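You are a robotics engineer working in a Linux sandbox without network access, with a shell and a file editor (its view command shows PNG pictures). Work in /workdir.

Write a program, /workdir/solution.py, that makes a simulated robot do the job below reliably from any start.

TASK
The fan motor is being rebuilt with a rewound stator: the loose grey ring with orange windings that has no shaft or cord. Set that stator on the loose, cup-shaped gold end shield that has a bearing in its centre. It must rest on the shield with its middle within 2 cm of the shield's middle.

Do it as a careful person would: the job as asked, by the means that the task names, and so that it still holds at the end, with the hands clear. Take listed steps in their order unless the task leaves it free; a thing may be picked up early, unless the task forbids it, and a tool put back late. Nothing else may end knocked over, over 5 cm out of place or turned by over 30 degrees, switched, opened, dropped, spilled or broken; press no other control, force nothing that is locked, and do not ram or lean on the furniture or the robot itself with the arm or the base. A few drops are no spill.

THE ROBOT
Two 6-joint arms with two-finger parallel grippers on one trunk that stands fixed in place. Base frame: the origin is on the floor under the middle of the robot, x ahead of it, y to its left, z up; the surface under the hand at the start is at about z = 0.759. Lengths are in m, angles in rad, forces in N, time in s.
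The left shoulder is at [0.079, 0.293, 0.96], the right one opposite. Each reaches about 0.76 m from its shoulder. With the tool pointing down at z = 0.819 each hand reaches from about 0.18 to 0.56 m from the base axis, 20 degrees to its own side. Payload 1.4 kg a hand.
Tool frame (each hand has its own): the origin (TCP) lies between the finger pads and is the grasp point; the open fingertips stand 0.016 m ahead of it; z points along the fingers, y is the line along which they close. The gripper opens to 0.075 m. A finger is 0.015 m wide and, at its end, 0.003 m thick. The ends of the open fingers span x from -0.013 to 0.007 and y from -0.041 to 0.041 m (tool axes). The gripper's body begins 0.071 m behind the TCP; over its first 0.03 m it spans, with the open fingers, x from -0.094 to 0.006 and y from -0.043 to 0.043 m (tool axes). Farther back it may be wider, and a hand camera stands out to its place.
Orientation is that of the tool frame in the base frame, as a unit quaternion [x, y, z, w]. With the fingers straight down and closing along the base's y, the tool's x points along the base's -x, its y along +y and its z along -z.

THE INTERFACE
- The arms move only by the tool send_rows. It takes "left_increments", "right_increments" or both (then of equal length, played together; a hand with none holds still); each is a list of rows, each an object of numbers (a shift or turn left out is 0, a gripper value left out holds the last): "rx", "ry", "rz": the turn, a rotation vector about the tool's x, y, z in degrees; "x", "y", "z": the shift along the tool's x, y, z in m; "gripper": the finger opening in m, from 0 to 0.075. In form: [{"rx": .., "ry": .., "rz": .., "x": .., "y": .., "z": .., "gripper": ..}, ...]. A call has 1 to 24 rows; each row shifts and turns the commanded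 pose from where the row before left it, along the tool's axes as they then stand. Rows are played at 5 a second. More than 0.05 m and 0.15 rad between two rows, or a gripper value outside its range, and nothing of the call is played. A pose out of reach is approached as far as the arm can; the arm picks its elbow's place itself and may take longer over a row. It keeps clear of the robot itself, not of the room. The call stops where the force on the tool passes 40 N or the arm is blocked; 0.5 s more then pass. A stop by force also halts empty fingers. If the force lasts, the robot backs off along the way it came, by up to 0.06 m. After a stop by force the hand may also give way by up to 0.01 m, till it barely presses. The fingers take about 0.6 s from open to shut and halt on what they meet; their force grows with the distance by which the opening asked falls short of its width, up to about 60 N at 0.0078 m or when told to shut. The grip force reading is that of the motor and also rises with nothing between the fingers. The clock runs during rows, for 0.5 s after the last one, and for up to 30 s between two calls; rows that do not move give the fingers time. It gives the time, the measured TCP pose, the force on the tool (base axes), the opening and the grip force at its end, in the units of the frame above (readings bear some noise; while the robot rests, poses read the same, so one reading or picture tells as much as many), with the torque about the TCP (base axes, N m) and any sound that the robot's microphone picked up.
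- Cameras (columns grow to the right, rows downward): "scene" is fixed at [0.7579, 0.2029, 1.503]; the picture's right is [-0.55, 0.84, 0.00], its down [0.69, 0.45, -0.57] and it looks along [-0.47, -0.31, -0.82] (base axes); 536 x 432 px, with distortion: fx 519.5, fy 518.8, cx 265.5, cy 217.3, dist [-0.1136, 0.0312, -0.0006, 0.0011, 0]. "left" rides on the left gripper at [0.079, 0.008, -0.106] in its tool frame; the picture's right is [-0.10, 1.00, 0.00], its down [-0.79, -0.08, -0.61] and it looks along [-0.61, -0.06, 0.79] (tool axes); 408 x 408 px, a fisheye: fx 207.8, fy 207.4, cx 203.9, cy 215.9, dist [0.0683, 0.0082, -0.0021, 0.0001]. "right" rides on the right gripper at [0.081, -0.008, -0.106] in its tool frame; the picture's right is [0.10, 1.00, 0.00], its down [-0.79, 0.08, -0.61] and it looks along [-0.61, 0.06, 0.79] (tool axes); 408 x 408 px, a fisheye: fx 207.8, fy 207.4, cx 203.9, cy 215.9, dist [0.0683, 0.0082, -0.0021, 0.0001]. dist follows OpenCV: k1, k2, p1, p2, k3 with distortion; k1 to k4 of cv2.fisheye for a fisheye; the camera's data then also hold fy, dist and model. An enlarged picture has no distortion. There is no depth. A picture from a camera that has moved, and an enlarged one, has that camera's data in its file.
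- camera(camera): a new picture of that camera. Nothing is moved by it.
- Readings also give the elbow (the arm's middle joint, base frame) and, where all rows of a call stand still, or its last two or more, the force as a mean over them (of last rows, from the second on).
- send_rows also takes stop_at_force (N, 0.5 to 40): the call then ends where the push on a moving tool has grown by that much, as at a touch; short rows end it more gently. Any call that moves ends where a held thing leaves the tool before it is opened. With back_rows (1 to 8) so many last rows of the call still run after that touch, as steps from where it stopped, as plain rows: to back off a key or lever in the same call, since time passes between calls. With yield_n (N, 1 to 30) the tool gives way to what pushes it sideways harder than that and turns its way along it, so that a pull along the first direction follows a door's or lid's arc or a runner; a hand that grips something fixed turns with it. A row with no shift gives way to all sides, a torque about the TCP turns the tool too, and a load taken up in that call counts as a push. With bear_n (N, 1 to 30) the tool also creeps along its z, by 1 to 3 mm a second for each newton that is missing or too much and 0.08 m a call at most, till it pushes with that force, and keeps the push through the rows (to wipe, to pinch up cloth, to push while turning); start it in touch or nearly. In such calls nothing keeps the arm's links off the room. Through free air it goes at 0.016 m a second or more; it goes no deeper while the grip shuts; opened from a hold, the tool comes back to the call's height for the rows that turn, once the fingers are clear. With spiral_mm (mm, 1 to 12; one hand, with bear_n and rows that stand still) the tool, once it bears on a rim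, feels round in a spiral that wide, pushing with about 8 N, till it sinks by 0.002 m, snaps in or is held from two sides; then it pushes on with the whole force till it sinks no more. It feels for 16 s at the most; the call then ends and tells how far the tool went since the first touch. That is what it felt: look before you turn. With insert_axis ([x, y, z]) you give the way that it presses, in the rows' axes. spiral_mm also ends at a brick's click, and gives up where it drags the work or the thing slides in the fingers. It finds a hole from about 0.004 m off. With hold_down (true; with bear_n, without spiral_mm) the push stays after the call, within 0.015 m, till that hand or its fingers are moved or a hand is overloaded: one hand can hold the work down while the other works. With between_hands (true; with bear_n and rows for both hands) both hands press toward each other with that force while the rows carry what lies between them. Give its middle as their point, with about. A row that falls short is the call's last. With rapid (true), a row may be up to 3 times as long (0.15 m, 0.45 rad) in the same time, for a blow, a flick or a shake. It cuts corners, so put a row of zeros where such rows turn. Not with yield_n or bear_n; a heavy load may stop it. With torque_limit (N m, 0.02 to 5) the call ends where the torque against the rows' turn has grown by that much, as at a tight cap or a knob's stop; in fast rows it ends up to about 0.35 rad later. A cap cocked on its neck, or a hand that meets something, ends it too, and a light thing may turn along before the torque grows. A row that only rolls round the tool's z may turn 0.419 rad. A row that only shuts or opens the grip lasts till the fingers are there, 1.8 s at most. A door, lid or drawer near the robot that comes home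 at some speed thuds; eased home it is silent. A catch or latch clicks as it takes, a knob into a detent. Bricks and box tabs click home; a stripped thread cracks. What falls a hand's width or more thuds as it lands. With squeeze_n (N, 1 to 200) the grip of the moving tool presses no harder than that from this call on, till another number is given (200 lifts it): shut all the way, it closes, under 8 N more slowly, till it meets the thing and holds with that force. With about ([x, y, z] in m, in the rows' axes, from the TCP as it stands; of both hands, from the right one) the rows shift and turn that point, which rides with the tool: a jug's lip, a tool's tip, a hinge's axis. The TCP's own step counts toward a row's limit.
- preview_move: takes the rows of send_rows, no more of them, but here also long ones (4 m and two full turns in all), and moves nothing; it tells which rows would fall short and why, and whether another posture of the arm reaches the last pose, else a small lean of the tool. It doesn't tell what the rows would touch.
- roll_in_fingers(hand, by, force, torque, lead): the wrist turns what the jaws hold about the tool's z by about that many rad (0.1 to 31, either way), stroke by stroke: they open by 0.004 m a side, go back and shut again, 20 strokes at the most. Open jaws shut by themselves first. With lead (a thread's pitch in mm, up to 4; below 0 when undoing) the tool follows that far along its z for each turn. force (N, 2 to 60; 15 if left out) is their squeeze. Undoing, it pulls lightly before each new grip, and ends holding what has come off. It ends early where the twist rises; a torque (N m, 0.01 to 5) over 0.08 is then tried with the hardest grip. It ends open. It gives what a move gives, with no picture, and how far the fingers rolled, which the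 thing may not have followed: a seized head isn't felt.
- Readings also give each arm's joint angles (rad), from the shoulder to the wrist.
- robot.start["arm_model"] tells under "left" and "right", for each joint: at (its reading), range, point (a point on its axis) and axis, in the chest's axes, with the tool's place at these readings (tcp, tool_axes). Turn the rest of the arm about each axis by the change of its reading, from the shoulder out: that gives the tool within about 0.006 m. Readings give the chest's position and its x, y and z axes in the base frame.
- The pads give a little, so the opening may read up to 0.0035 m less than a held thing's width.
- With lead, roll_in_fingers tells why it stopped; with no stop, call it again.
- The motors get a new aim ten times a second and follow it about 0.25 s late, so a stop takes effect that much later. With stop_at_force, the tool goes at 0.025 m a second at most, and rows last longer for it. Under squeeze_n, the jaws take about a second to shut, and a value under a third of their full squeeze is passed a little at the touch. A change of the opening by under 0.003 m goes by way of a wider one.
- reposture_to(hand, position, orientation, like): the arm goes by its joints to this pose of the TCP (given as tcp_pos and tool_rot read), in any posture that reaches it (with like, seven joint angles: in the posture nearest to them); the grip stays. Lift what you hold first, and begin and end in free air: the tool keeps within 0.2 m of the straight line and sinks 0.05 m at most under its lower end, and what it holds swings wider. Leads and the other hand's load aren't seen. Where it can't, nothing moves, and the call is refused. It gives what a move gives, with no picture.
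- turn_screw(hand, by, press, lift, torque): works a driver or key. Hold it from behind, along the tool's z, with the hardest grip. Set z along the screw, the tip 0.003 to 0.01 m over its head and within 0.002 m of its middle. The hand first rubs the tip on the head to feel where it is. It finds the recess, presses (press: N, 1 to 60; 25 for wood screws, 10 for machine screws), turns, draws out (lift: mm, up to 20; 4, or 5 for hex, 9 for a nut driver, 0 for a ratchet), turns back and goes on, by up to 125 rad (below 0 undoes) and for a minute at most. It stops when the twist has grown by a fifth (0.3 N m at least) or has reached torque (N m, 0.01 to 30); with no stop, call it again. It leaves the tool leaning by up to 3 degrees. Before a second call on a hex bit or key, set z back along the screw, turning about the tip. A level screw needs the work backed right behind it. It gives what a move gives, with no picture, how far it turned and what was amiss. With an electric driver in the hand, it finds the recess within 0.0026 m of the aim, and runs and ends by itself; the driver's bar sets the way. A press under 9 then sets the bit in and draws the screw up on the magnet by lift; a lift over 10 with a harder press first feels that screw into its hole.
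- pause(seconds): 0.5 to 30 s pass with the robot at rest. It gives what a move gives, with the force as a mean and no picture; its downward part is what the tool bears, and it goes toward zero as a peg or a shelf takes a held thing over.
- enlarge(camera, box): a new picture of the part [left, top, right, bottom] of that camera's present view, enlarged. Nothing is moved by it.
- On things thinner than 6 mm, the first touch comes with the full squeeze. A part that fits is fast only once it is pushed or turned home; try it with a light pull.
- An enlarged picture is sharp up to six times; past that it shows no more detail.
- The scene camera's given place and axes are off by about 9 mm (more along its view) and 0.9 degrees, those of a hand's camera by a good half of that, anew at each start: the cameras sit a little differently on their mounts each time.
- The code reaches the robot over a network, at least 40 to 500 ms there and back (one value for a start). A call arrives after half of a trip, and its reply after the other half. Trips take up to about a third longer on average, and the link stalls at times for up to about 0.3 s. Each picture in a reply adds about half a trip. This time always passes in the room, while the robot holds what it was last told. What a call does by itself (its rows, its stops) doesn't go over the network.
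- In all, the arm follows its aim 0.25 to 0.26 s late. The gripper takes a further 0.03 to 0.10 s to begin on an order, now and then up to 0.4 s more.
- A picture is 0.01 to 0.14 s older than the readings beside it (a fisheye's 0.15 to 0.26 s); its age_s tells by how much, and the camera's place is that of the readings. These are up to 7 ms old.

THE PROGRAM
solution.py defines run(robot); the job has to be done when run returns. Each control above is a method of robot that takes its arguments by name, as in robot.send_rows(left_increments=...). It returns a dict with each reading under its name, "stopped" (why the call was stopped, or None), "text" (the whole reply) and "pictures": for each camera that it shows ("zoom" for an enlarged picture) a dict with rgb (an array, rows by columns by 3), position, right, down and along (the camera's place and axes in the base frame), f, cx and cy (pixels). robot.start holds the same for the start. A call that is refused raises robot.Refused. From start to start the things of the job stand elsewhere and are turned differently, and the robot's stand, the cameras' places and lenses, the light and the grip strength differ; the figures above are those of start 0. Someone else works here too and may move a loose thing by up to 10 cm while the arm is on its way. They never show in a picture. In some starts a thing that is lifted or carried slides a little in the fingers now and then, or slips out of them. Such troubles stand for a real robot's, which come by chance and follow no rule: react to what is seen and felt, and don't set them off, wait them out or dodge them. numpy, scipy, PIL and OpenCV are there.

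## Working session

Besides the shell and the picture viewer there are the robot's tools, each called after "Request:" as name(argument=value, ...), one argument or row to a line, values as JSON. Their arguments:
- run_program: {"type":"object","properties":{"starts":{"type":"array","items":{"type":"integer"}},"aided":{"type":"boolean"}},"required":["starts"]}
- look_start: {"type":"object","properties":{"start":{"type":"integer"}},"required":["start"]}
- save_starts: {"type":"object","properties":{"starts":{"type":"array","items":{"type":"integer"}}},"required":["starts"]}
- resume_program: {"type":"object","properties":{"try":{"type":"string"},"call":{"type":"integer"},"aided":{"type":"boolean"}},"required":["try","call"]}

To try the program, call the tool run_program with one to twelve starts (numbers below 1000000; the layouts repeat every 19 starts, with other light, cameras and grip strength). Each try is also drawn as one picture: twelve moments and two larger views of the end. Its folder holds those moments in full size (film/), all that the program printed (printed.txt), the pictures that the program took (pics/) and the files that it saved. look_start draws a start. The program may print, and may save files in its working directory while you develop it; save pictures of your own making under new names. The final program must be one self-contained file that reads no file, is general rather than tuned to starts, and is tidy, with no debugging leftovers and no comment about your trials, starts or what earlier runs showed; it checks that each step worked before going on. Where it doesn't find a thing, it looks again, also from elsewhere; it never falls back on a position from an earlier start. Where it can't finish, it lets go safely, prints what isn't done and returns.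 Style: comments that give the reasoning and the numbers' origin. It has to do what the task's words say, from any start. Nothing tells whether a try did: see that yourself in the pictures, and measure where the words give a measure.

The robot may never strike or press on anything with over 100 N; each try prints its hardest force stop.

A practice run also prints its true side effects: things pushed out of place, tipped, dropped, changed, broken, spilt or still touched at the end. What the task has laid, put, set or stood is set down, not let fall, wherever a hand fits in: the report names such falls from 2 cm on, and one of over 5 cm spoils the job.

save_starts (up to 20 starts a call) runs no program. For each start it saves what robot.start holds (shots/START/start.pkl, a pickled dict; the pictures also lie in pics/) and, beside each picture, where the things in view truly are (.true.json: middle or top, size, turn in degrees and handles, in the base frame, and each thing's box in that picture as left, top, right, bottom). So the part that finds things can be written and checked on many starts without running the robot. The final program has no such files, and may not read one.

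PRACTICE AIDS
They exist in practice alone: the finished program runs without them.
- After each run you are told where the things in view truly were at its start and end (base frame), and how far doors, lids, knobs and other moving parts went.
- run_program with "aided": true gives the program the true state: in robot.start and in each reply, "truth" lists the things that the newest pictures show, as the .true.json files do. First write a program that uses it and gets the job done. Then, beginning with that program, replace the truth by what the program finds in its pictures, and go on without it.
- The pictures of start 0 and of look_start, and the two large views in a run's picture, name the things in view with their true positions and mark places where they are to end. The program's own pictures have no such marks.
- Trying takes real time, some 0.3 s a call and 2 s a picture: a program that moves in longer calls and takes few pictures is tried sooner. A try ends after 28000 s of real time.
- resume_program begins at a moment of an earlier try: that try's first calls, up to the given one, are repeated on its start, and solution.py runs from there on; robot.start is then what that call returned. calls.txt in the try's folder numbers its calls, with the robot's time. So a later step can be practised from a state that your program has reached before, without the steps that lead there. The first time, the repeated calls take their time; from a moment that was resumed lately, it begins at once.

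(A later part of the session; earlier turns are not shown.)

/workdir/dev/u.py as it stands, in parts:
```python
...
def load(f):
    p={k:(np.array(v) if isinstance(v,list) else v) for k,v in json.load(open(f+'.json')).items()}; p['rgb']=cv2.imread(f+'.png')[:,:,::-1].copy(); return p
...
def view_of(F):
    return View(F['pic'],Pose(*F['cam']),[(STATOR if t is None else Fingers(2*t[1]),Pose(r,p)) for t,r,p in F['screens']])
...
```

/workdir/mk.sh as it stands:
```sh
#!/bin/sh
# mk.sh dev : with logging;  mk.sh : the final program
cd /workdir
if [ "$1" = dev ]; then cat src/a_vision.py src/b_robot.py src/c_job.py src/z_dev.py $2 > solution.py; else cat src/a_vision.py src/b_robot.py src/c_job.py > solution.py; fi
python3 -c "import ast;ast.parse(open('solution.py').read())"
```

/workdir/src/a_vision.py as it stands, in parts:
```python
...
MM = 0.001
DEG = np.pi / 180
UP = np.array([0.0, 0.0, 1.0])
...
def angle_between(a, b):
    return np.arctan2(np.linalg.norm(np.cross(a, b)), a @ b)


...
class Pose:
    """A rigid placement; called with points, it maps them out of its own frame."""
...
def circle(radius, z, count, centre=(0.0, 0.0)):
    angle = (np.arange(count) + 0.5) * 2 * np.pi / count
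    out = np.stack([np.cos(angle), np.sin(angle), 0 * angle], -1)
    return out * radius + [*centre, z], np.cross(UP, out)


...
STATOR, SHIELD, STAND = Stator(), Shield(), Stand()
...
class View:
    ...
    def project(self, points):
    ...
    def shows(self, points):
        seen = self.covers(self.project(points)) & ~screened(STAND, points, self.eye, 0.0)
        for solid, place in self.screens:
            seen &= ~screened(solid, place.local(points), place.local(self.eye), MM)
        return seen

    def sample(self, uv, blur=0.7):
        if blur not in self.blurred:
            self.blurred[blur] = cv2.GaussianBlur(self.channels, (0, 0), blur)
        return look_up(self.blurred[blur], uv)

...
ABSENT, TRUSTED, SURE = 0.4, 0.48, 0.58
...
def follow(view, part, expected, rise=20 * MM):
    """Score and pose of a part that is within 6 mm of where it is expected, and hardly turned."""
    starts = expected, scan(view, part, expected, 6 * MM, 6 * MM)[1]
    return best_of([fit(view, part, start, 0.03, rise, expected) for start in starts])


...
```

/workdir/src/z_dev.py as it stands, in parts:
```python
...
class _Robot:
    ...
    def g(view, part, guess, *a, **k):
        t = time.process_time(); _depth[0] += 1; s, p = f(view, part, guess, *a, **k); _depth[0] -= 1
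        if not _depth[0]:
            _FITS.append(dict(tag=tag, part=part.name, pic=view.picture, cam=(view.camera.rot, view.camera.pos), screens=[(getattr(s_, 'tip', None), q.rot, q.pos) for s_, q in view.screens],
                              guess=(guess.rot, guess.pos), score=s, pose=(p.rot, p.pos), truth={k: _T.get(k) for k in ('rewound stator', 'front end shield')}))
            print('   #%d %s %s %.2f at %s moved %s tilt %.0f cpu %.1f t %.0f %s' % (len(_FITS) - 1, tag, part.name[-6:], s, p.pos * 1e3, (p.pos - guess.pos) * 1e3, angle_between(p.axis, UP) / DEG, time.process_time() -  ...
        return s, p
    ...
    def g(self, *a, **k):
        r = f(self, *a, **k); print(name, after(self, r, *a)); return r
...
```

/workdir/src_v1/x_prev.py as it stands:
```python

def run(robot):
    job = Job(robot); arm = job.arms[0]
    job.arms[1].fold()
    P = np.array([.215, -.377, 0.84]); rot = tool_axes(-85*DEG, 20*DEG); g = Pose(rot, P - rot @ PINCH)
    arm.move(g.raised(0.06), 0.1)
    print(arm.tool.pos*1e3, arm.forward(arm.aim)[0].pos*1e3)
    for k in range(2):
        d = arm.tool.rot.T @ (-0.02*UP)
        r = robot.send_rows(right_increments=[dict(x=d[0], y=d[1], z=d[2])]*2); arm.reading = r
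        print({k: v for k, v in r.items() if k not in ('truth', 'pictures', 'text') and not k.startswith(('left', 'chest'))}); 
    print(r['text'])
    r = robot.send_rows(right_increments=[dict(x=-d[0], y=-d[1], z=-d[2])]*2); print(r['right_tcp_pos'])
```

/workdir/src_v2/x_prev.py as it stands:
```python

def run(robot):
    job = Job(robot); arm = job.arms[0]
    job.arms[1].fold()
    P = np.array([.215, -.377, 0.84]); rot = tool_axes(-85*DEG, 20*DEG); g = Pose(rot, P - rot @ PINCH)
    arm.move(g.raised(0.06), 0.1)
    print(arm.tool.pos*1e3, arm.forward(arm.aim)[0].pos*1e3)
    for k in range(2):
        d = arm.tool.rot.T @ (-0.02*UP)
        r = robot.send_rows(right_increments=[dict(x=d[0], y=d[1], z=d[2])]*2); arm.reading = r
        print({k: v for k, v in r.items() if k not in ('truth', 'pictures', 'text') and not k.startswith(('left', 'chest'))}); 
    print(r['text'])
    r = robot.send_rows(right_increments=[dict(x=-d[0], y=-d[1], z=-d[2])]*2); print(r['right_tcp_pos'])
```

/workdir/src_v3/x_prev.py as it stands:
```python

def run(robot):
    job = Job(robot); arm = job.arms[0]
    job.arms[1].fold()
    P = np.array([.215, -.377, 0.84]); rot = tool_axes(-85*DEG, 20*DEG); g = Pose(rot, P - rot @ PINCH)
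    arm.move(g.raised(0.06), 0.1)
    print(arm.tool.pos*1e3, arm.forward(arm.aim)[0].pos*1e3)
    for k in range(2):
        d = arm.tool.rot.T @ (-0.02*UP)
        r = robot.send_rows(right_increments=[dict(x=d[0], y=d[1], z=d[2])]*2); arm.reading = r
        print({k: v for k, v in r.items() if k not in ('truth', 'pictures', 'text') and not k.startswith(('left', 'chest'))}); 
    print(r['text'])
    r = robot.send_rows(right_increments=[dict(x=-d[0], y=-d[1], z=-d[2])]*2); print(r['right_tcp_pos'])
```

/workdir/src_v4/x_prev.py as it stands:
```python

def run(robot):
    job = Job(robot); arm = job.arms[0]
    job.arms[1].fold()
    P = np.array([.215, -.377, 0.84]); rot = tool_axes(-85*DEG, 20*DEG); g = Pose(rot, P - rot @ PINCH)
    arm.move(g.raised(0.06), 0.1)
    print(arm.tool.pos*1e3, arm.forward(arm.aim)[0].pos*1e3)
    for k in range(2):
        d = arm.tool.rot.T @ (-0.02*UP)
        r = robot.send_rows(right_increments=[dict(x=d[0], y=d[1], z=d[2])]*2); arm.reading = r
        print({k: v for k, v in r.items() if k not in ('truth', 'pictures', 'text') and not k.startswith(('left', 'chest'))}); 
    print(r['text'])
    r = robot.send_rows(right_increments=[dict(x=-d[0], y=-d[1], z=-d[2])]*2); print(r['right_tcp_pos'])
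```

```bash
cd /workdir; sed -n '331,$p' src/c_job.py; cat src/z_dev.py; cat src/x_prev.py
```

```text
        It has under 1 mm of play, less than the arm can aim. But once it dips in and is pushed ahead,
        the round wall centres it, if it is no more than 2 mm off to the side. At -5 its near side
        comes down to the rim. Pressed on from there it would wedge, so it is levelled first.
        """
        x, y, z = self.dip()
        self.untouched = self.untouched or self.shield
        if z > 3 or abs(y) > 2.2:
            raise Miss
        x, y, z = self.step_to([5, -0.5 * y, -5.5], 0.012)
        for _ in range(3):
            if x > 4 or abs(y) > 2:  # Not centred: it rides on the rim, and would drag the shield along.
                raise Miss
            if x < -1 or (z > -4 and not self.arm.presses):
                x, y, z = self.step_to([x + 3, 0, min(z, -5.5)], 0.012)
        return self.step_to([x + 1, y, z - 1], tilt=0.0)

    def sink(self, x, y, z):
        """Go down from this offset until something bears the stator; gives the offset and the mm of press."""
        press = 0.0
        for _ in range(8):
            before, goal = z, max(z - 6, SEATED - 3)
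            x, y, z = self.step_to([x, y, goal], tilt=0.0)
            stalled = z > before - 1.5
            press = press * stalled + z - goal
            if stalled and (z < HOME or press > 9):  # 9 mm are more than the arm trails in free air.
                break
        return x, y, z, press

    def lower(self, x, y, z):
        """Let the level stator down from this offset into its seat.

        Where the winding rubs the wall it can catch, 5 mm short, and pressing on would only shove
        the shield. So it backs off the far wall on its way; if caught, it rises and tries another side.
        """
        x, y, z, press = self.sink(x - 2.5, y, z)
        for ahead, left in ((-4, 0), (0, 3), (0, -3)):
            if HOME <= z < DEEP:
                x, y, z = self.step_to([x, y, z + press + 4], tilt=0.0)
                x, y, z, press = self.sink(*self.step_to([x + ahead, y + left, z], tilt=0.0))
        if z > DEEP or np.hypot(x, y) > 5:
            raise Miss

    def slide_back(self):
        """If misses have shoved the shield by half of the 5 cm allowed, draw it back with the seated stator."""
        if level_distance(self.shield.pos, self.untouched.pos) > 25 * MM:
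            self.shield = Pose(self.shield.rot, np.r_[self.untouched.pos[:2], self.shield.pos[2]])
            self.lower(*self.step_to([0, 0, HOME], tilt=0.0))

    def set_on_shield(self):
        for _ in range(5):
            self.reach_shield()
            with suppress(Miss):
                self.lower(*self.enter())
                self.slide_back()
                return self.release()
        raise Setback("the winding does not go into the cup")

    def put_aside(self):
        """Stand the held stator on the bench: right here, beside the shield, or else where it came from."""
        if level_distance(self.foot, self.shield.pos) < BESIDE:
            away = unit((self.source - self.shield.pos) * [1, 1, 0])
            for place in (self.shield.pos + BESIDE * away, self.source):
                with suppress(Setback):
                    self.feel_held()
                    self.carry(place, TO_STAND, look=False)
                    break
        self.set_down()

    def set_down(self):
        """Lower the stator by steps until the tool stays well behind: then something bears it."""
        arm, top = self.arm, self.arm.tool.pos[2]
        for depth in np.arange(0, 120, 6) * MM:
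            if arm.tool.pos[2] - (top - depth) > 14 * MM or arm.opening < HELD[0] / 2:
                return
            arm.move(arm.tool.raised(-6 * MM), 0.03)

    def release(self):
        """Open the hand without a jerk and lift it straight off the winding."""
        arm = self.arm
        if self.grasp:
            self.stator, self.grasp, self.aloft = arm.tool * self.grasp, None, False
        arm.relax()
        arm.grip(Arm.OPEN)
        if arm.tool.pos[2] < self.bench + 0.12:
            arm.move(Pose(arm.tool.rot, arm.tool.pos + 30 * MM * self.stator.axis), 0.03)
            arm.move(arm.tool.raised(60 * MM), 0.08)

    # ------------------------------------------------------------ The whole

    def check(self):
        """With the hand clear, measure the stator once more; gives how far it is off centre.

        From up here it hides the shield, which is taken from the last picture before letting go.
        """
        view = self.arm.camera.zoom(self.stator.pos, 75 * MM)
        score, stator = track(view, STATOR, self.stator) if view else (0.0, None)
        if score < TRUSTED:
            raise Setback("the stator is not where it was let go")
        # Seated, its middle is 7 mm over the mouth, good to 3 mm and 1 degree; on the rim it is 23 mm.
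        # With one side caught on the cup's wall it tilts by 4 degrees.
        x, y, z = stator.pos - self.shield.pos
        if np.hypot(x, y) > 8 * MM or abs(z - STATOR.STACK) > 6 * MM or angle_between(stator.axis, UP) > 2.5 * DEG:
            raise Setback("the stator does not lie flat in the end shield")
        return np.hypot(x, y)

    def attempt(self):
        self.stator = self.find(STATOR)
        # A shield that the stator lies on is hidden; it is measured again once that is lifted.
        if not self.shield or self.on_bench(self.stator):
            self.shield = self.find(SHIELD)
        self.pick_up()
        self.set_on_shield()
        return self.check()

    def recover(self):
        """Leave the hand empty, open and clear, letting nothing fall."""
        if self.arm and not self.arm.folded:
            if self.aloft:
                with suppress(Setback):
                    self.put_aside()
            else:
                self.failed.append((self.lean, self.arm))
            self.release()


def run(robot):
    job, trouble = Job(robot), None
    for round_ in range(ROUNDS + 1):
        try:
            if trouble:
                job.recover()
            if round_ < ROUNDS:
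                print(f"Done: the stator rests in the end shield, {job.attempt() / MM:.0f} mm off its middle.")
                return
        except (Setback, robot.Refused) as setback:
            trouble = setback
            print(f"Setback: {trouble}.")
    print(f"Not done: the stator is not seated on the end shield, as {trouble}.")


# ---- development logging (not part of the final program)
import pickle, time
np.set_printoptions(precision=1, suppress=True, linewidth=200)
_T, _FITS, _R = {}, [], []
def _note(r):
    for t in (r.get('truth') or []): _T[t['name']] = t
    if 'text' in r and ('short' in r['text'] or 'reach' in r['text']) and 'clock' in r: print('TEXT', [l for l in r['text'].splitlines() if 'short' in l or 'reach' in l])
    if r.get('stopped'): print('STOPPED', r['stopped'])
    if 'clock' in r: _T['clock'] = r['clock']
    return r
class _Robot:
    def __init__(s, robot): s._r = robot; s.start = _note(robot.start); s.Refused = robot.Refused
    def __getattr__(s, k): return lambda **kw: _note(getattr(s._r, k)(**kw))
def _tr():
    if 'rewound stator' not in _T or 'front end shield' not in _T: return ''
    a, b = _T['rewound stator'], _T['front end shield']
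    return 'T %s %s %s' % (np.array(a['centre']) * 1e3, a['tilt'], np.array(b['centre'][:2]) * 1e3)
def _off(j):
    if 'rewound stator' not in _T or 'front end shield' not in _T: return ''
    a, b = _T['rewound stator'], _T['front end shield']
    return (np.array(a['centre']) - b['centre']) @ turn(UP * j.yaw) * 1e3 - [23 * np.sin(a['tilt'] * DEG), 0, 35]
_depth = [0]
def _wrapfit(f, tag):
    def g(view, part, guess, *a, **k):
        t = time.process_time(); _depth[0] += 1; s, p = f(view, part, guess, *a, **k); _depth[0] -= 1
        if not _depth[0]:
            _FITS.append(dict(tag=tag, part=part.name, pic=view.picture, cam=(view.camera.rot, view.camera.pos), screens=[(getattr(s_, 'tip', None), q.rot, q.pos) for s_, q in view.screens],
                              guess=(guess.rot, guess.pos), score=s, pose=(p.rot, p.pos), truth={k: _T.get(k) for k in ('rewound stator', 'front end shield')}))
            print('   #%d %s %s %.2f at %s moved %s tilt %.0f cpu %.1f t %.0f %s' % (len(_FITS) - 1, tag, part.name[-6:], s, p.pos * 1e3, (p.pos - guess.pos) * 1e3, angle_between(p.axis, UP) / DEG, time.process_time() - t, _T['clock'], _tr()))
        return s, p
    return g
locate, track, follow = _wrapfit(locate, 'locate'), _wrapfit(track, 'track'), _wrapfit(follow, 'follow')
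Job.see_stator.__defaults__ = (track,)
def _wrap(cls, name, after):
    f = getattr(cls, name)
    def g(self, *a, **k):
        r = f(self, *a, **k); print(name, after(self, r, *a)); return r
    setattr(cls, name, g)
_wrap(Job, 'choose_posture', lambda j, r: '%s lean %.0f yaw %.0f' % (j.arm.hand, j.lean / DEG, j.yaw / DEG))
_wrap(Job, 'step_to', lambda j, r, o, *a: '%s -> %s true %s F %s elbow %.2f' % (np.array(o, float), r, _off(j), j.arm.reading[j.arm.hand + '_wrist_force'], j.arm.joints[2]))
_wrap(Job, 'see_held', lambda j, r, *a: 'off %s turned %.1f opening %.1f' % ((j.grasp(STATOR.COIL_Z * UP) - PINCH) * 1e3, angle_between(j.grasp.axis, tool_axes(0, j.lean)[2]) / DEG, j.arm.opening * 1e3))
_wrap(Job, 'set_down', lambda j, r: j.foot * 1e3)
_wrap(Arm, 'calibrate', lambda a, r: '%s score %.2f' % (a.camera.mount.pos * 1e3, _T['fit']))
def _wrapmiss(name):
    f = getattr(Job, name)
    def g(self, *a):
        try: r = f(self, *a)
        except Miss: print('enter False in', name); raise
        if name == 'lower': print('enter True')
        return r
    setattr(Job, name, g)
_wrapmiss('enter'); _wrapmiss('lower')
_wrap(Job, 'heading_for', lambda j, r, *a: '%.0f' % (r / DEG))
_MOVES = []
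_shift = Arm.shift_aim
def _shift_aim(a, first, aim, speed):
    import sys
    f = sys._getframe(1); ctx = []
    while f: ctx.append(f.f_code.co_name); f = f.f_back
    loc = sys._getframe(1).f_locals
    rec = dict(hand=a.hand, aim0=a.aim.copy(), q0=a.joints, aim1=aim.copy(), way=a.way.copy(), load=a.load, speed=speed, ctx=ctx, target=loc.get('target'), now=loc.get('now'),
               F0=a.reading[a.hand + '_wrist_force'], tool0=a.tool.pos)
    _shift(a, first, aim, speed)
    rec.update(q1=a.joints, now1=a.inverse(a.tool, a.joints)[0], F1=a.reading[a.hand + '_wrist_force'], tool1=a.tool.pos, J=a.forward(a.joints)[1], goal=loc['goal'].pos if 'goal' in loc else None)
    _MOVES.append(rec)
Arm.shift_aim = _shift_aim
_fit = fit
def fit(*a, **k):
    r = _fit(*a, **k); _T['fit'] = r[0]; return r
_run = run
def run(robot):
    import io, contextlib
    out = io.StringIO()
    try:
        with contextlib.redirect_stdout(out): _run(_Robot(robot))
    finally:
        open('log.txt', 'w').write(out.getvalue()); pickle.dump(_FITS, open('fits.pkl', 'wb')); pickle.dump(_MOVES, open('moves.pkl', 'wb'))
        print('\n'.join(l for l in out.getvalue().splitlines() if l.startswith(('Done', 'Not', 'Setback', 'enter', 'choose', 'TEST'))))

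def run(robot):
    import re
    job = Job(robot); arm = job.arms[0]; job.arms[1].fold(); out = []
    s = job.find(STATOR); print('believed', s.pos * 1e3, 'limits', arm.limits.round(2).tolist())
    why = set()
    for x, y in ((.2, -.377), (.185, -.377), (.2, -.25)):
        place = np.array([x, y, BENCH_Z]); ring = place + circle(10 * MM, STATOR.REST, 12)[0]
        out.append('x %.3f y %.3f radial %.0f' % (x, y, np.arctan2(*(place - arm.base)[1::-1]) / DEG))
        for lean in (20, 10, 0, -10, -20):
            row = ''
            for yaw in range(-180, 180, 15):
                poses = [Pose(tool_axes(yaw * DEG, lean * DEG), place + h * UP) for _, h, _ in TO_STAND]
                if not all(arm.reaches(p, .6) for p in poses): row += '.'; continue
                t = robot.preview_move(right_increments=rows_along([arm.forward(arm.aim)[0]] + poses))['text']
                hid = any(screened(STAND, ring, p(arm.camera.mount.pos), 0.).any() for p in poses)
                if 'fall short' in t: why.add(re.sub(r'[\d.]+', '#', t)[:230]); row += 'x'
                else: row += 'h' if hid else 'O'
            out.append('%4d %s' % (lean, row))
    print('\n'.join(out)); print('\n'.join(list(why)[:5]))
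```

```bash
cd /workdir; cp -r src src_v5; sed -i 's/^    import re$/    import re\n    robot = _Robot(robot)/' src/x_prev.py; ./mk.sh dev src/x_prev.py; cat runs/034_start1166/log.txt | head -30
```

```text
   #0 locate stator 0.66 at [ 210.8 -371.6  795.1] moved [11.8  0.4 13.1] tilt 1 cpu 0.6 t 3 T [ 215. -377.  782.] 0 [ 259. -176.]
   #1 locate shield 0.67 at [ 259.2 -172.2  798.4] moved [ 15.2 -10.2  15.4] tilt 1 cpu 0.6 t 3 T [ 215. -377.  782.] 0 [ 259. -176.]
Setback: the stator is out of reach.
   #2 locate stator 0.66 at [ 210.5 -371.6  794.9] moved [11.5  0.4 12.9] tilt 1 cpu 0.5 t 8 T [ 215. -377.  782.] 0 [ 259. -176.]
   #3 locate shield 0.62 at [ 264.  -170.2  786.7] moved [-1.  -2.2  3.7] tilt 3 cpu 0.6 t 16 T [ 215. -377.  782.] 0 [ 259. -176.]
Setback: the stator is out of reach.
   #4 locate stator 0.66 at [ 210.5 -371.6  794.8] moved [11.5  0.4 12.8] tilt 1 cpu 0.6 t 16 T [ 215. -377.  782.] 0 [ 259. -176.]
   #5 locate shield 0.62 at [ 263.9 -170.2  786.7] moved [-4.1 -2.2  3.7] tilt 3 cpu 0.5 t 24 T [ 215. -377.  782.] 0 [ 259. -176.]
Setback: the stator is out of reach.
   #6 locate stator 0.66 at [ 210.5 -371.6  794.9] moved [11.5  0.4 12.9] tilt 1 cpu 0.6 t 24 T [ 215. -377.  782.] 0 [ 259. -176.]
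   #7 locate shield 0.62 at [ 264.2 -170.2  786.7] moved [2.2 0.8 3.7] tilt 3 cpu 0.6 t 33 T [ 215. -377.  782.] 0 [ 259. -176.]
Setback: the stator is out of reach.
   #8 locate stator 0.66 at [ 210.4 -371.6  794.8] moved [11.4  0.4 12.8] tilt 1 cpu 0.6 t 33 T [ 215. -377.  782.] 0 [ 259. -176.]
   #9 locate shield 0.61 at [ 264.1 -170.2  786.9] moved [-0.9 -2.2  3.9] tilt 3 cpu 0.4 t 42 T [ 215. -377.  782.] 0 [ 259. -176.]
Setback: the stator is out of reach.
   #10 locate stator 0.66 at [ 210.4 -371.6  794.8] moved [11.4  0.4 12.8] tilt 1 cpu 0.7 t 42 T [ 215. -377.  782.] 0 [ 259. -176.]
   #11 locate shield 0.62 at [ 264.  -170.2  786.9] moved [-1.   0.8  3.9] tilt 3 cpu 0.6 t 51 T [ 215. -377.  782.] 0 [ 259. -176.]
Setback: the stator is out of reach.
   #12 locate stator 0.66 at [ 210.6 -371.6  794.9] moved [11.6  0.4 12.9] tilt 1 cpu 0.6 t 51 T [ 215. -377.  782.] 0 [ 259. -176.]
   #13 locate shield 0.61 at [ 263.9 -170.2  787.1] moved [-1.1 -2.2  4.1] tilt 3 cpu 0.6 t 60 T [ 215. -377.  782.] 0 [ 259. -176.]
Setback: the stator is out of reach.
   #14 locate stator 0.66 at [ 210.4 -371.6  794.7] moved [11.4  0.4 12.7] tilt 1 cpu 0.5 t 60 T [ 215. -377.  782.] 0 [ 259. -176.]
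   #15 locate shield 0.62 at [ 264.3 -170.   787. ] moved [-0.7  1.   4. ] tilt 3 cpu 0.5 t 68 T [ 215. -377.  782.] 0 [ 259. -176.]
Setback: the stator is out of reach.
   #16 locate stator 0.66 at [ 210.4 -371.6  794.7] moved [11.4  0.4 12.7] tilt 1 cpu 0.6 t 68 T [ 215. -377.  782.] 0 [ 259. -176.]
   #17 locate shield 0.61 at [ 264.2 -170.   787. ] moved [-0.8  1.   4. ] tilt 3 cpu 0.5 t 77 T [ 215. -377.  782.] 0 [ 259. -176.]
Setback: the stator is out of reach.
   #18 locate stator 0.66 at [ 210.5 -371.6  794.8] moved [11.5  0.4 12.8] tilt 1 cpu 0.5 t 77 T [ 215. -377.  782.] 0 [ 259. -176.]
   #19 locate shield 0.61 at [ 264.2 -170.3  786.6] moved [-0.8  0.7  3.6] tilt 3 cpu 0.6 t 86 T [ 215. -377.  782.] 0 [ 259. -176.]
Setback: the stator is out of reach.
```

Request:
run_program(
  starts=[1166],
  aided=true,
)

```text
start 1166: the program ran to its end; ended at 54 s after 249 calls; force stops 0; side effects: none; picture: runs/036_start1166/film.png
truly, at the start (base frame, m): rewound stator middle [0.215, -0.377, 0.782], turned 171.0 degrees; front end shield middle [0.259, -0.176, 0.771], turned -155.0 degrees; plain yoke clamp middle [0.568, -0.271, 0.763], turned 22.0 degrees; cross-head screwdriver middle [0.705, -0.422, 0.771], turned 43.0 degrees
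truly, at the end (base frame, m): rewound stator middle [0.215, -0.377, 0.782], turned 171.0 degrees; front end shield middle [0.259, -0.176, 0.771], turned -155.0 degrees; plain yoke clamp middle [0.568, -0.271, 0.763], turned 22.0 degrees; cross-head screwdriver middle [0.705, -0.422, 0.771], turned 43.0 degrees
   #0 locate stator 0.66 at [ 210.6 -371.6  795. ] moved [11.6  0.4 13. ] tilt 1 cpu 0.4 t 2 T [ 215. -377.  782.] 0 [ 259. -176.]
believed [ 197.8 -371.   782. ] limits [[-2.58, -1.54, 0.4, -1.54, 0.03, -2.06], [3.02, 2.06, 3.05, 1.54, 3.11, 2.06]]
x 0.200 y -0.377 radial -29
  20 ....xxxxxxxxxxxxxx......
  10 ...xxxxxxxxxhhxxxx......
   0 ..xxxxxxxxxhhhxxxxx.....
 -10 .xxxxxxxxxhhhhOxxxxx....
 -20 ..xxxxxxxxOOOOOxxxx.....
x 0.185 y -0.377 radial -32
  20 ...xxxxxxxxxxxxxx.......
  10 ...xxxxxxxxxxxxxxx......
   0 ..xxxxxxxxxxhxxxxxx.....
 -10 .xxxxxxxxxxhhhxxxxx.....
 -20 ..xxxxxxxxxxhxxxxxx.....
x 0.200 y -0.250 radial 20
  20 .......xxxxxxxxxxxxxx...
  10 ......xxxxxxxxxxxxxxxx..
   0 .....xxxxxxhxxxxxxxxxx..
 -10 .....xxxxxhhhhOxxxxxxxx.
 -20 .....xxxxxOOOOOxxxxxxx..
right hand would fall short: row # (row #: the arm would meet the robot's body; short by # m and # rad; no clear posture reaches the last pose from here)
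right hand would fall short: row #, # (row #: the arm would meet the robot's body; short by # m and # rad; another posture of the arm reaches the last pose)
right hand would fall short: row # (row #: the arm would meet the robot's body; short by # m and # rad; another posture of the arm reaches the last pose)
right hand would fall short: row #, # (row #: the arm would meet the robot's body; short by # m and # rad; no clear posture reaches the last pose from here; it does with the tool turned by [#, #, #] rad about the base axes)
right hand would fall short: row # (row #: the arm would meet the robot's body; short by # m and # rad; no clear posture reaches the last pose from here; it does with the tool turned by [#, #, #] rad about the base axes)
```

```bash
cd /workdir; grep -v "^heading_for" runs/034_start1149/log.txt | cut -c1-210 | head -40; cat dev/jumps.py; for r in 020 021 023 024 025 026 027 028 029 031 034; do python3 dev/jumps.py $r 2>/dev/null; done | cut -c1-200 | head -70
```

```text
   #0 locate stator 0.70 at [ 240.8 -450.1  794.3] moved [-3.2 -6.1 12.3] tilt 0 cpu 0.6 t 4 T [ 231. -455.  782.] 0 [ 363. -173.]
   #1 locate shield 0.71 at [ 372.9 -172.9  802.1] moved [-24.1 -37.9  19.1] tilt 1 cpu 0.5 t 4 T [ 231. -455.  782.] 0 [ 363. -173.]
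choose_posture right lean 20 yaw -38
calibrate [  81.6   -4.4 -109.5] score 0.95
   #2 locate stator 0.65 at [ 234.6 -472.4  787.6] moved [-11.4 -29.5   5.6] tilt 4 cpu 0.8 t 16 T [ 231. -455.  782.] 0 [ 363. -173.]
choose_posture right lean 20 yaw -60
calibrate [  81.6   -4.4 -109.5] score 0.95
   #3 locate stator 0.67 at [ 231.1 -468.4  788.5] moved [ 2.3 -0.9  1.5] tilt 1 cpu 0.8 t 24 T [ 231. -455.  782.] 0 [ 363. -173.]
   #4 track stator 0.72 at [ 228.1 -469.7  788.1] moved [-0.7 -0.1 -0.4] tilt 0 cpu 0.1 t 30 T [ 231. -455.  782.] 0 [ 363. -173.]
   #5 track stator 0.67 at [ 227.8 -469.5  787.9] moved [-0.3  0.1 -0.1] tilt 0 cpu 0.1 t 34 T [ 231. -455.  782.] 0 [ 363. -173.]
   #6 track stator 0.69 at [ 227.8 -469.9  787.9] moved [-0.1 -0.4 -0.1] tilt 0 cpu 0.2 t 38 T [ 231. -455.  782.] 0 [ 363. -173.]
see_held off [-1.2  0.1  0.6] turned 0.2 opening 61.3
   #7 track stator 0.70 at [ 227.1 -470.1  826.6] moved [ 0.  -0.1 -0.1] tilt 0 cpu 0.2 t 44 T [ 229. -456.  820.] 0 [ 363. -173.]
see_held off [-1.3  0.1  0.7] turned 0.3 opening 61.3
   #8 track stator 0.73 at [ 298.7 -367.9  824.1] moved [-0.   0.   0.1] tilt 0 cpu 0.1 t 49 T [ 297. -363.  818.] 1 [ 363. -173.]
see_held off [-1.2  0.1  0.6] turned 0.3 opening 61.3
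   #9 track stator 0.73 at [ 336.4 -257.   827.4] moved [-0. -0.  0.] tilt 1 cpu 0.1 t 54 T [ 335. -259.  822.] 1 [ 363. -173.]
see_held off [-1.2  0.1  0.6] turned 0.3 opening 61.3
   #10 track stator 0.67 at [ 421.1 -138.7  819.7] moved [ 0.2 -0.  -6.1] tilt 0 cpu 0.1 t 60 T [ 422. -147.  814.] 0 [ 363. -173.]
see_held off [0.7 0.  6.4] turned 0.4 opening 60.8
   #11 locate shield 0.72 at [ 361.5 -164.1  789.5] moved [-24.  -11.9   6.5] tilt 1 cpu 0.6 t 60 T [ 422. -147.  814.] 0 [ 363. -173.]
   #12 track stator 0.70 at [ 396.9 -146.7  826.1] moved [ 0.1  0.  -0. ] tilt 0 cpu 0.1 t 65 T [ 397. -155.  820.] 0 [ 363. -173.]
see_held off [ 0.6 -0.   6.5] turned 0.5 opening 60.8
   #13 locate shield 0.67 at [ 361.5 -164.4  790.1] moved [ 0.3 -0.8  0.4] tilt 0 cpu 0.7 t 65 T [ 397. -155.  820.] 0 [ 363. -173.]
   #14 track stator 0.73 at [ 356.7 -166.7  822.5] moved [-0.9 -0.3 -4.1] tilt 9 cpu 0.1 t 70 T [ 357. -173.  819.] 9 [ 363. -173.]
Setback: the stator has slid in the fingers.
STOPPED stopped in row 6 (right hand): the held thing left the tool; the commanded pose is now the measured one
set_down [ 347.1 -208.6  811.5]
   #15 locate stator 0.41 at [ 320.3 -215.3  769.9] moved [ 13.3  12.7 -12.1] tilt 27 cpu 6.8 t 83 T [ 300. -233.  796.] 107 [ 363. -172.]
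   #16 locate stator 0.36 at [ 315.2 -224.   745.6] moved [ 20.2   4.  -36.4] tilt 28 cpu 12.5 t 93 T [ 300. -233.  796.] 107 [ 363. -172.]
   #17 locate stator 0.58 at [ 376.3 -153.1  750.2] moved [ 12.3   8.9 -31.8] tilt 41 cpu 6.2 t 93 T [ 300. -233.  796.] 107 [ 363. -172.]
choose_posture right lean 40 yaw 25
calibrate [  81.2   -4.4 -108.9] score 0.95
   #18 locate stator 0.32 at [ 391.8 -197.8  787.8] moved [ 15.5 -44.7  37.6] tilt 82 cpu 13.9 t 119 T [ 300. -233.  796.] 107 [ 363. -172.]
   #19 locate stator 0.45 at [ 319.7 -216.3  771.1] moved [ 15.7   8.7 -10.9] tilt 36 cpu 7.3 t 119 T [ 300. -233.  796.] 107 [ 363. -172.]
   #20 locate stator 0.35 at [759.1 160.  801.5] moved [-30.9 -41.   19.5] tilt 25 cpu 6.1 t 119 T [ 300. -233.  796.] 107 [ 363. -172.]
   #21 locate stator 0.51 at [ 831.2 -310.1  757.9] moved [ 62.2  -1.1 -24.1] tilt 20 cpu 8.2 t 151 T [ 300. -233.  796.] 107 [ 363. -172.]
   #22 locate stator 0.39 at [ 358.5 -160.   774.2] moved [-2.5 -7.  -7.8] tilt 1 cpu 18.9 t 161 T [ 300. -233.  796.] 107 [ 363. -172.]
   #23 locate stator 0.38 at [ 612.8 -134.8  766.7] moved [ 26.8   9.2 -15.3] tilt 26 cpu 11.5 t 180 T [ 300. -233.  796.] 107 [ 363. -172.]
   #24 locate stator 0.43 at [ 320.3 -215.3  769.9] moved [ 13.3  12.7 -12.1] tilt 27 cpu 6.6 t 194 T [ 300. -233.  796.] 107 [ 363. -172.]
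import sys,glob,re,numpy as np
# where did the true places jump between two pictures without the hand being the cause?
for d in sorted(glob.glob('/workdir/runs/%s_*/log.txt'%sys.argv[1])):
    prev=None; out=[]
    for l in open(d):
        m=re.search(r' t (\d+) T \[(.*?)\] (\d+) \[(.*?)\]',l)
        if m:
            a,b=np.array(m[2].split(),float),np.array(m[4].split(),float)
            if prev is not None:
                if np.linalg.norm(b-prev[1])>12: out.append('t%s shield %s->%s'%(m[1],prev[1],b))
                if np.linalg.norm((a-prev[0])[:2])>12 and a[2]<785 and prev[0][2]<785: out.append('t%s stator %s->%s'%(m[1],prev[0][:2],a[:2]))
            prev=a,b
    if out: print(d.split('/')[-2],out)
028_start171 ['t36 stator [558. -98.]->[571. -94.]', 't74 stator [571. -94.]->[586. -89.]', 't130 stator [587. -90.]->[602. -84.]', 't190 stator [601. -84.]->[612. -79.]']
028_start173 ['t328 stator [580. -13.]->[592.  -6.]']
028_start185 ['t288 stator [479.  20.]->[490.  28.]']
028_start189 ['t67 stator [557. -27.]->[568. -22.]', 't99 stator [568. -22.]->[581. -16.]', 't133 stator [581. -16.]->[592. -10.]', 't345 stator [562.  28.]->[573.  34.]']
034_start1142 ['t151 shield [360. 125.]->[399. 133.]', 't194 shield [400. 133.]->[367. 123.]']
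034_start1147 ['t94 shield [ 261. -175.]->[ 302. -177.]', 't135 shield [ 305. -177.]->[ 264. -178.]']
034_start1156 ['t120 shield [385. 216.]->[423. 215.]', 't158 shield [426. 212.]->[386. 218.]']
034_start1185 ['t91 shield [ 263. -174.]->[ 272. -136.]', 't128 shield [ 277. -132.]->[ 260. -173.]']
```

```bash
cd /workdir; cat > dev/slides.py <<'E'
import glob,re,numpy as np
n=0
for d in sorted(glob.glob('/workdir/runs/*/log.txt')):
    run=int(d.split('/')[-2][:3])
    if run<16 or run in (32,33): continue
    n+=1; seq=[]; ev=False; prev=None
    for l in open(d):
        m=re.match(r'see_held off \[(.*?)\] turned ([\d.]+)',l)
        if m:
            v=np.array(m[1].split(),float)
            if prev is not None and np.linalg.norm(v-prev)>1.8: ev=True; seq.append('%.1f>%.1f'%(prev[2],v[2]))
            else: seq.append('.')
            prev=v
        elif l.startswith('choose'): prev=None; seq.append('|')
        elif 'slid' in l: seq.append('SLID'); ev=True
        elif 'left the tool' in l and l.startswith('STOP'): seq.append('OUT'); ev=True
        elif l.startswith('step_to'): seq[-1]=seq[-1].replace('.','s') if seq[-1]=='.' else seq[-1]+'s'
        elif l.startswith(('Done','Not')): seq.append(l[:3])
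    if ev: print(d.split('/')[-2],' '.join(seq).replace('. ','.').replace('s s','ss').replace('s s','ss')[:230])
print(n)
E
python3 dev/slides.py
```

```text
016_start20 | | | ..-0.4>0.5 sssss | .....ssssss Not
017_start101 | .-1.5>-1.8 ..sssss ..ssssss Don
017_start107 | ..SLID | | | | ....ssssss Don
018_start101 | ...1.1>0.2 sssss .ssssss .sssss SLID | ..0.6>5.3 sssss .ssssssss .ssssss SLID | ...sssssss .ssssss .ssssss .ssssssss .sssss .sss -1.0>2.1ss Don
018_start108 | ....sssss .sssss .ssssss .sss SLID | ...ssssss .sssssss .ssssss .sssss .ssssss .ssssss Don
018_start20 | ....ssssss .ssss SLID | ...0.9>3.8ssssss .sssss .ssssss .sssssss SLID | ...ssssss 1.6>3.8 sssss 3.5>1.2s .ssss SLID | ...0.2>6.0sssss .ssssss .sssssss .sssss .SLID | ...sssss .s 3.2>5.7ss SLID | | | | | | | | | Not
018_start97 | .....sssssss .ssssss -0.6>3.4s .sssssssss .ssssssssss .sssssssss .sssssssss Don
018_start99 | .....sssss .ssssss .ssssss .sss SLID | ..0.0>4.5 .sssssss .sssss .ssss SLID | ...ssssss .ssss SLID | ...ssssss .sssss SLID | ...ssss 2.5>1.9s 1.9>-3.1s SLID | | | | | | | | | Not
019_start97 | ....-0.8>3.5 sssssssssss SLID | ..-0.0>4.9 sssssssss .ssssssssss Don
020_start115 | ..-0.1>0.0 .ssssssss Don
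020_start116 | ...-0.2>2.4 .sssssssssss Don
020_start118 | ....sssss -0.4>2.7ss Don
020_start119 | ..0.5>3.0 .3.3>5.2 SLID | ...ssssssss Don
020_start123 | | ..1.3>2.8 .2.7>2.7 .ssssssss Don
021_start128 | | ..0.8>1.1 ..ssss .sssss .1.3>0.6sssssssss Don
021_start131 | ..0.6>1.6 .sssssssss Don
023_start133 | ...0.1>-2.2 -2.2>0.1ssssssss Don
023_start148 | ...sssssssssssss | ...sssss 1.0>3.5ssss Don
025_start152 | | | | | ....-2.1>0.1 ssssssss Don
025_start153 | | | | .1.4>2.6 ...ssssssss Don
025_start155 | | | | ....SLID | ...ssssss SLID | ..0.7>4.4 ssssssssss Don
025_start156 | | | | ....1.7>3.5 | ...ssssssss Don
025_start159 | | | | | | ..0.5>3.0 .ss 3.1>6.2sssssss Don
028_start155 | .....sssssss .ssssssss .ssssssss 0.8>4.2 4.2>1.2ssssssss Don
028_start173 | .| .| .| .0.8>3.8 SLID | .| .| .| ....ssssssss .SLID SLID
028_start178 | | ....sssssssss .2.3>4.7ss SLID | ...-0.1>4.6ssssssssss .ssssssss Don
028_start185 | | .....ssssss .0.2>0.9ssssssssss .ssssssssssssssssss SLID | .| | .| | ...ssssssssssss | .| | ..0.8>3.0 3.0>1.0sssssssss Don
028_start189 | .| .| .| .| ....sssssssss .sssssss .ss 0.8>6.0s SLID | .| .| .Not
029_start128 | | ....-0.3>2.0 ssssssss .ssssssssss .ssssssss .sssssss Don
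029_start173 | ...1.1>5.5 SLID | ...sssssss .sssssssssss .ssssssss Don
029_start185 | | ..-0.1>0.5 ..ssssssss .sssssss .ssssssssss .ssssssss Don
029_start189 | ...sssssss .sssssss .ssssssss -0.5>4.9 ssssssssssss Don
031_start750033 | | ...1.5>6.4 ..sssssss Don
031_start7777 | ....0.2>0.0sssssssss Don
031_start999003 | | ..-0.6>3.0 SLID | .1.1>3.4 .ssssssss Don
034_start1142 | ...SLID | | ...sssssssssssss .sssssssssss Don
034_start1149 | | ....0.6>6.4 .SLID OUT | | Not
034_start1156 | | .....sssssssss .sssssss 0.5>1.6ss Don
112
```

```bash
cd /workdir; cat dev/u.py; cat dev/e64.py; cat dev/show.py; ls runs/034_start1149; ls runs/*/fits.pkl | wc -l; du -sh runs
```

```text
import sys,pickle,json,glob,time; import numpy as np,cv2
np.set_printoptions(precision=1,suppress=True,linewidth=200)
exec(''.join(open('/workdir/src/'+f).read() for f in ('a_vision.py','b_robot.py','c_job.py')))
def load(f):
    p={k:(np.array(v) if isinstance(v,list) else v) for k,v in json.load(open(f+'.json')).items()}; p['rgb']=cv2.imread(f+'.png')[:,:,::-1].copy(); return p
def plain(p): return View(p,Pose(Rotation.from_matrix(np.array([p[k] for k in('right','down','along')]).T).as_matrix(),p['position']))
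def view_of(F):
    return View(F['pic'],Pose(*F['cam']),[(STATOR if t is None else Fingers(2*t[1]),Pose(r,p)) for t,r,p in F['screens']])
def part_of(F): return STATOR if F['part']=='stator' else SHIELD
def draw(view,items,txt='',sz=400):
    k=sz/max(view.size); im=cv2.resize(view.picture['rgb'][:,:,::-1],None,fx=k,fy=k,interpolation=cv2.INTER_CUBIC)
    c=np.zeros((sz,sz,3),np.uint8); c[:im.shape[0],:im.shape[1]]=im[:sz,:sz]
    for part,pose in items:
        e=view.edges(part,pose)
        for (u,v),kk in zip(e[1],e[4]): cv2.circle(c,(int(((u+.5)*k-.5)*16),int(((v+.5)*k-.5)*16)),int(16*sz/500),[(0,255,0),(255,0,255),(0,0,255),(255,255,0)][kk],-1,cv2.LINE_AA,4)
    cv2.putText(c,txt,(3,14),0,.45,(0,0,0),3);cv2.putText(c,txt,(3,14),0,.45,(0,255,255),1); return c
def sheet(ims,cols,f='/workdir/dev/a.png'):
    ims=list(ims)
    while len(ims)%cols: ims.append(ims[0]*0)
    cv2.imwrite(f,np.vstack([np.hstack(ims[i:i+cols]) for i in range(0,len(ims),cols)]))
from u import *
import re,multiprocessing as mp,inspect
src=open('/workdir/src/a_vision.py').read()
f=src[src.index('def fit(view'):src.index('def scan(')].replace('def fit(view, part, start, slack=0.06)','def fit2(view, part, start, slack=0.06, rise=20*MM, anchor=None)').replace('spring @ (pose - start)','spring @ (pose - anchor)').replace('np.diag(np.repeat([20 * MM, slack], 3) ** -2.0)','np.diag(np.array([20*MM,20*MM,rise,slack,slack,slack]) ** -2.0)')
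exec(f)
def fol(view,e,rise):
    if rise is None: return follow(view,SHIELD,e)
    starts=e,scan(view,SHIELD,e,6*MM,6*MM)[1]
    return best_of([fit2(view,SHIELD,s,.03,rise,e) for s in starts])
V=[None,2*MM,1.4*MM,1*MM]
def one(d):
    F=pickle.load(open(d+'/fits.pkl','rb')); log=open(d+'/log.txt').read()
    out=[]; cur=None
    for i,f in enumerate(F):
        if f['tag']!='follow' or f['part']=='stator':
            if f['part']!='stator': cur=None
            continue
        v=view_of(f)
        if cur is None: cur=[Pose(*f['guess'])]*len(V)
        st=Pose(*F[i-1]['pose']); a,b=f['truth']['rewound stator'],f['truth']['front end shield']
        lean=float(re.findall(r'lean (-?\d+)',log[:log.index('#%d follow'%i)])[-1])
        true=np.array(a['centre'])-b['centre']-[0,0,.012]; h=unit((st.pos-v.eye)*[1,1,0]); ax=np.array([h,np.cross(UP,h),UP])
        row=[]
        for k,r in enumerate(V):
            s,p=fol(v,cur[k],r)
            if s>SURE: cur[k]=p
            row.append(np.r_[ax@(st.pos-cur[k].pos-true)*1e3,s])
        out.append((d.split('/')[-1],i,lean,np.array(row)))
    return out
if __name__=='__main__':
    D=[d for d in sorted(glob.glob('/workdir/runs/02[3459]_*')+glob.glob('/workdir/runs/03[123]_*')) if not d.endswith(('033_start1134','032_start1108','1102','1110','1112'))]
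    with mp.Pool(2) as P: R=sum(P.map(one,D),[])
    pickle.dump(R,open('e64.pkl','wb'))
    L=np.array([r[2] for r in R]); E=np.array([r[3] for r in R]); np.set_printoptions(precision=2)
    for name,m in (('lean<=10',L<=10),('lean>10',L>10)):
        print(name,m.sum())
        for k,r in enumerate(V): e=E[m,k]; print('  ',r,'mean',e[:,:3].mean(0),'sd',e[:,:3].std(0),'max',abs(e[:,:3]).max(0),'score<.58',(e[:,3]<.58).sum(),'0<s<.4',((e[:,3]<.4)&(e[:,3]>0)).sum())
from u import *
# show.py size cols run:idx,idx ...
sz=int(sys.argv[1]); ims=[]
for a in sys.argv[3:]:
    r,ids=a.split(':'); F=pickle.load(open('/workdir/runs/%s/fits.pkl'%r,'rb'))
    ims+=[draw(view_of(F[int(i)]),[(part_of(F[int(i)]),Pose(*F[int(i)]['pose']))],'%s #%s %.2f'%(r[9:],i,F[int(i)]['score']),sz) for i in ids.split(',')]
sheet(ims,int(sys.argv[2]))
calls.txt
film
film.png
fits.pkl
log.txt
moves.pkl
pics
printed.txt
solution.py
134
5.1G	runs
```

```bash
cd /workdir/dev; cat > e70.py <<'E'
from u import *
import multiprocessing as mp,re
def redness(v,pose):
    ring=pose(circle(STATOR.COIL_R,STATOR.COIL_Z+3*MM,48)[0]); ring=ring[v.shows(ring)]
    if len(ring)<9: return np.nan
    s=v.sample(v.project(ring)); return np.median(s[:,1]/s[:,0])
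def one(d):
    F=pickle.load(open(d+'/fits.pkl','rb')); out=[]
    for i,f in enumerate(F):
        if f['part']!='stator': continue
        v=view_of(f); g=Pose(*f['guess']); p=Pose(*f['pose']); T=f['truth']['rewound stator']
        s,q=(follow(v,STATOR,g) if f['tag']=='track' else (np.nan,p))
        out.append(dict(d=d.split('/')[-1],i=i,tag=f['tag'],s=f['score'],sf=s,moved=np.linalg.norm(p.pos-g.pos)*1e3,mf=np.linalg.norm(q.pos-g.pos)*1e3,diff=np.linalg.norm(p.pos-q.pos)*1e3,red=redness(v,p),
            err=np.linalg.norm(p.pos-T['centre'])*1e3 if T else np.nan,tilt=angle_between(p.axis,UP)/DEG,tt=T['tilt'] if T else np.nan))
    return out
if __name__=='__main__':
    D=sorted(glob.glob('/workdir/runs/02[3-9]_*')+glob.glob('/workdir/runs/03[1-4]_*'))
    with mp.Pool(2) as P: R=sum(P.map(one,D),[])
    pickle.dump(R,open('e70.pkl','wb'))
    T=[r for r in R if r['tag']=='track']; print(len(T),'tracks; follow<=SURE:',sum(r['sf']<=SURE for r in T))
    for r in T:
        if r['sf']<=SURE and r['diff']>1.5: print(r['d'],r['i'],'follow %.2f final %.2f diff %.1f moved %.1f mf %.1f err %.0f red %.2f'%(r['sf'],r['s'],r['diff'],r['moved'],r['mf'],r['err'],r['red']))
    L=[r for r in R if r['s']>TRUSTED]
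    good=np.array([r['red'] for r in L if r['err']<35]); print('red good',np.nanpercentile(good,[0,.1,1,5,50,95]).round(2).tolist())
    for r in L:
        if r['err']>=35: print('false?',r['d'],r['i'],r['tag'],'s %.2f err %.0f red %.2f tilt %.0f'%(r['s'],r['err'],r['red'],r['tilt']))
E
OMP_NUM_THREADS=1 timeout 570 python3 e70.py
```

```text
multiprocessing.pool.RemoteTraceback: 
"""
Traceback (most recent call last):
  File "/workdir/dev/e70.py", line 8, in one
    F=pickle.load(open(d+'/fits.pkl','rb')); out=[]
                  ~~~~^^^^^^^^^^^^^^^^^^^^
FileNotFoundError: [Errno 2] No such file or directory: '/workdir/runs/026_start155/fits.pkl'
"""

The above exception was the direct cause of the following exception:

Traceback (most recent call last):
  File "/workdir/dev/e70.py", line 18, in <module>
    with mp.Pool(2) as P: R=sum(P.map(one,D),[])
                                ~~~~~^^^^^^^
FileNotFoundError: [Errno 2] No such file or directory: '/workdir/runs/026_start155/fits.pkl'
```

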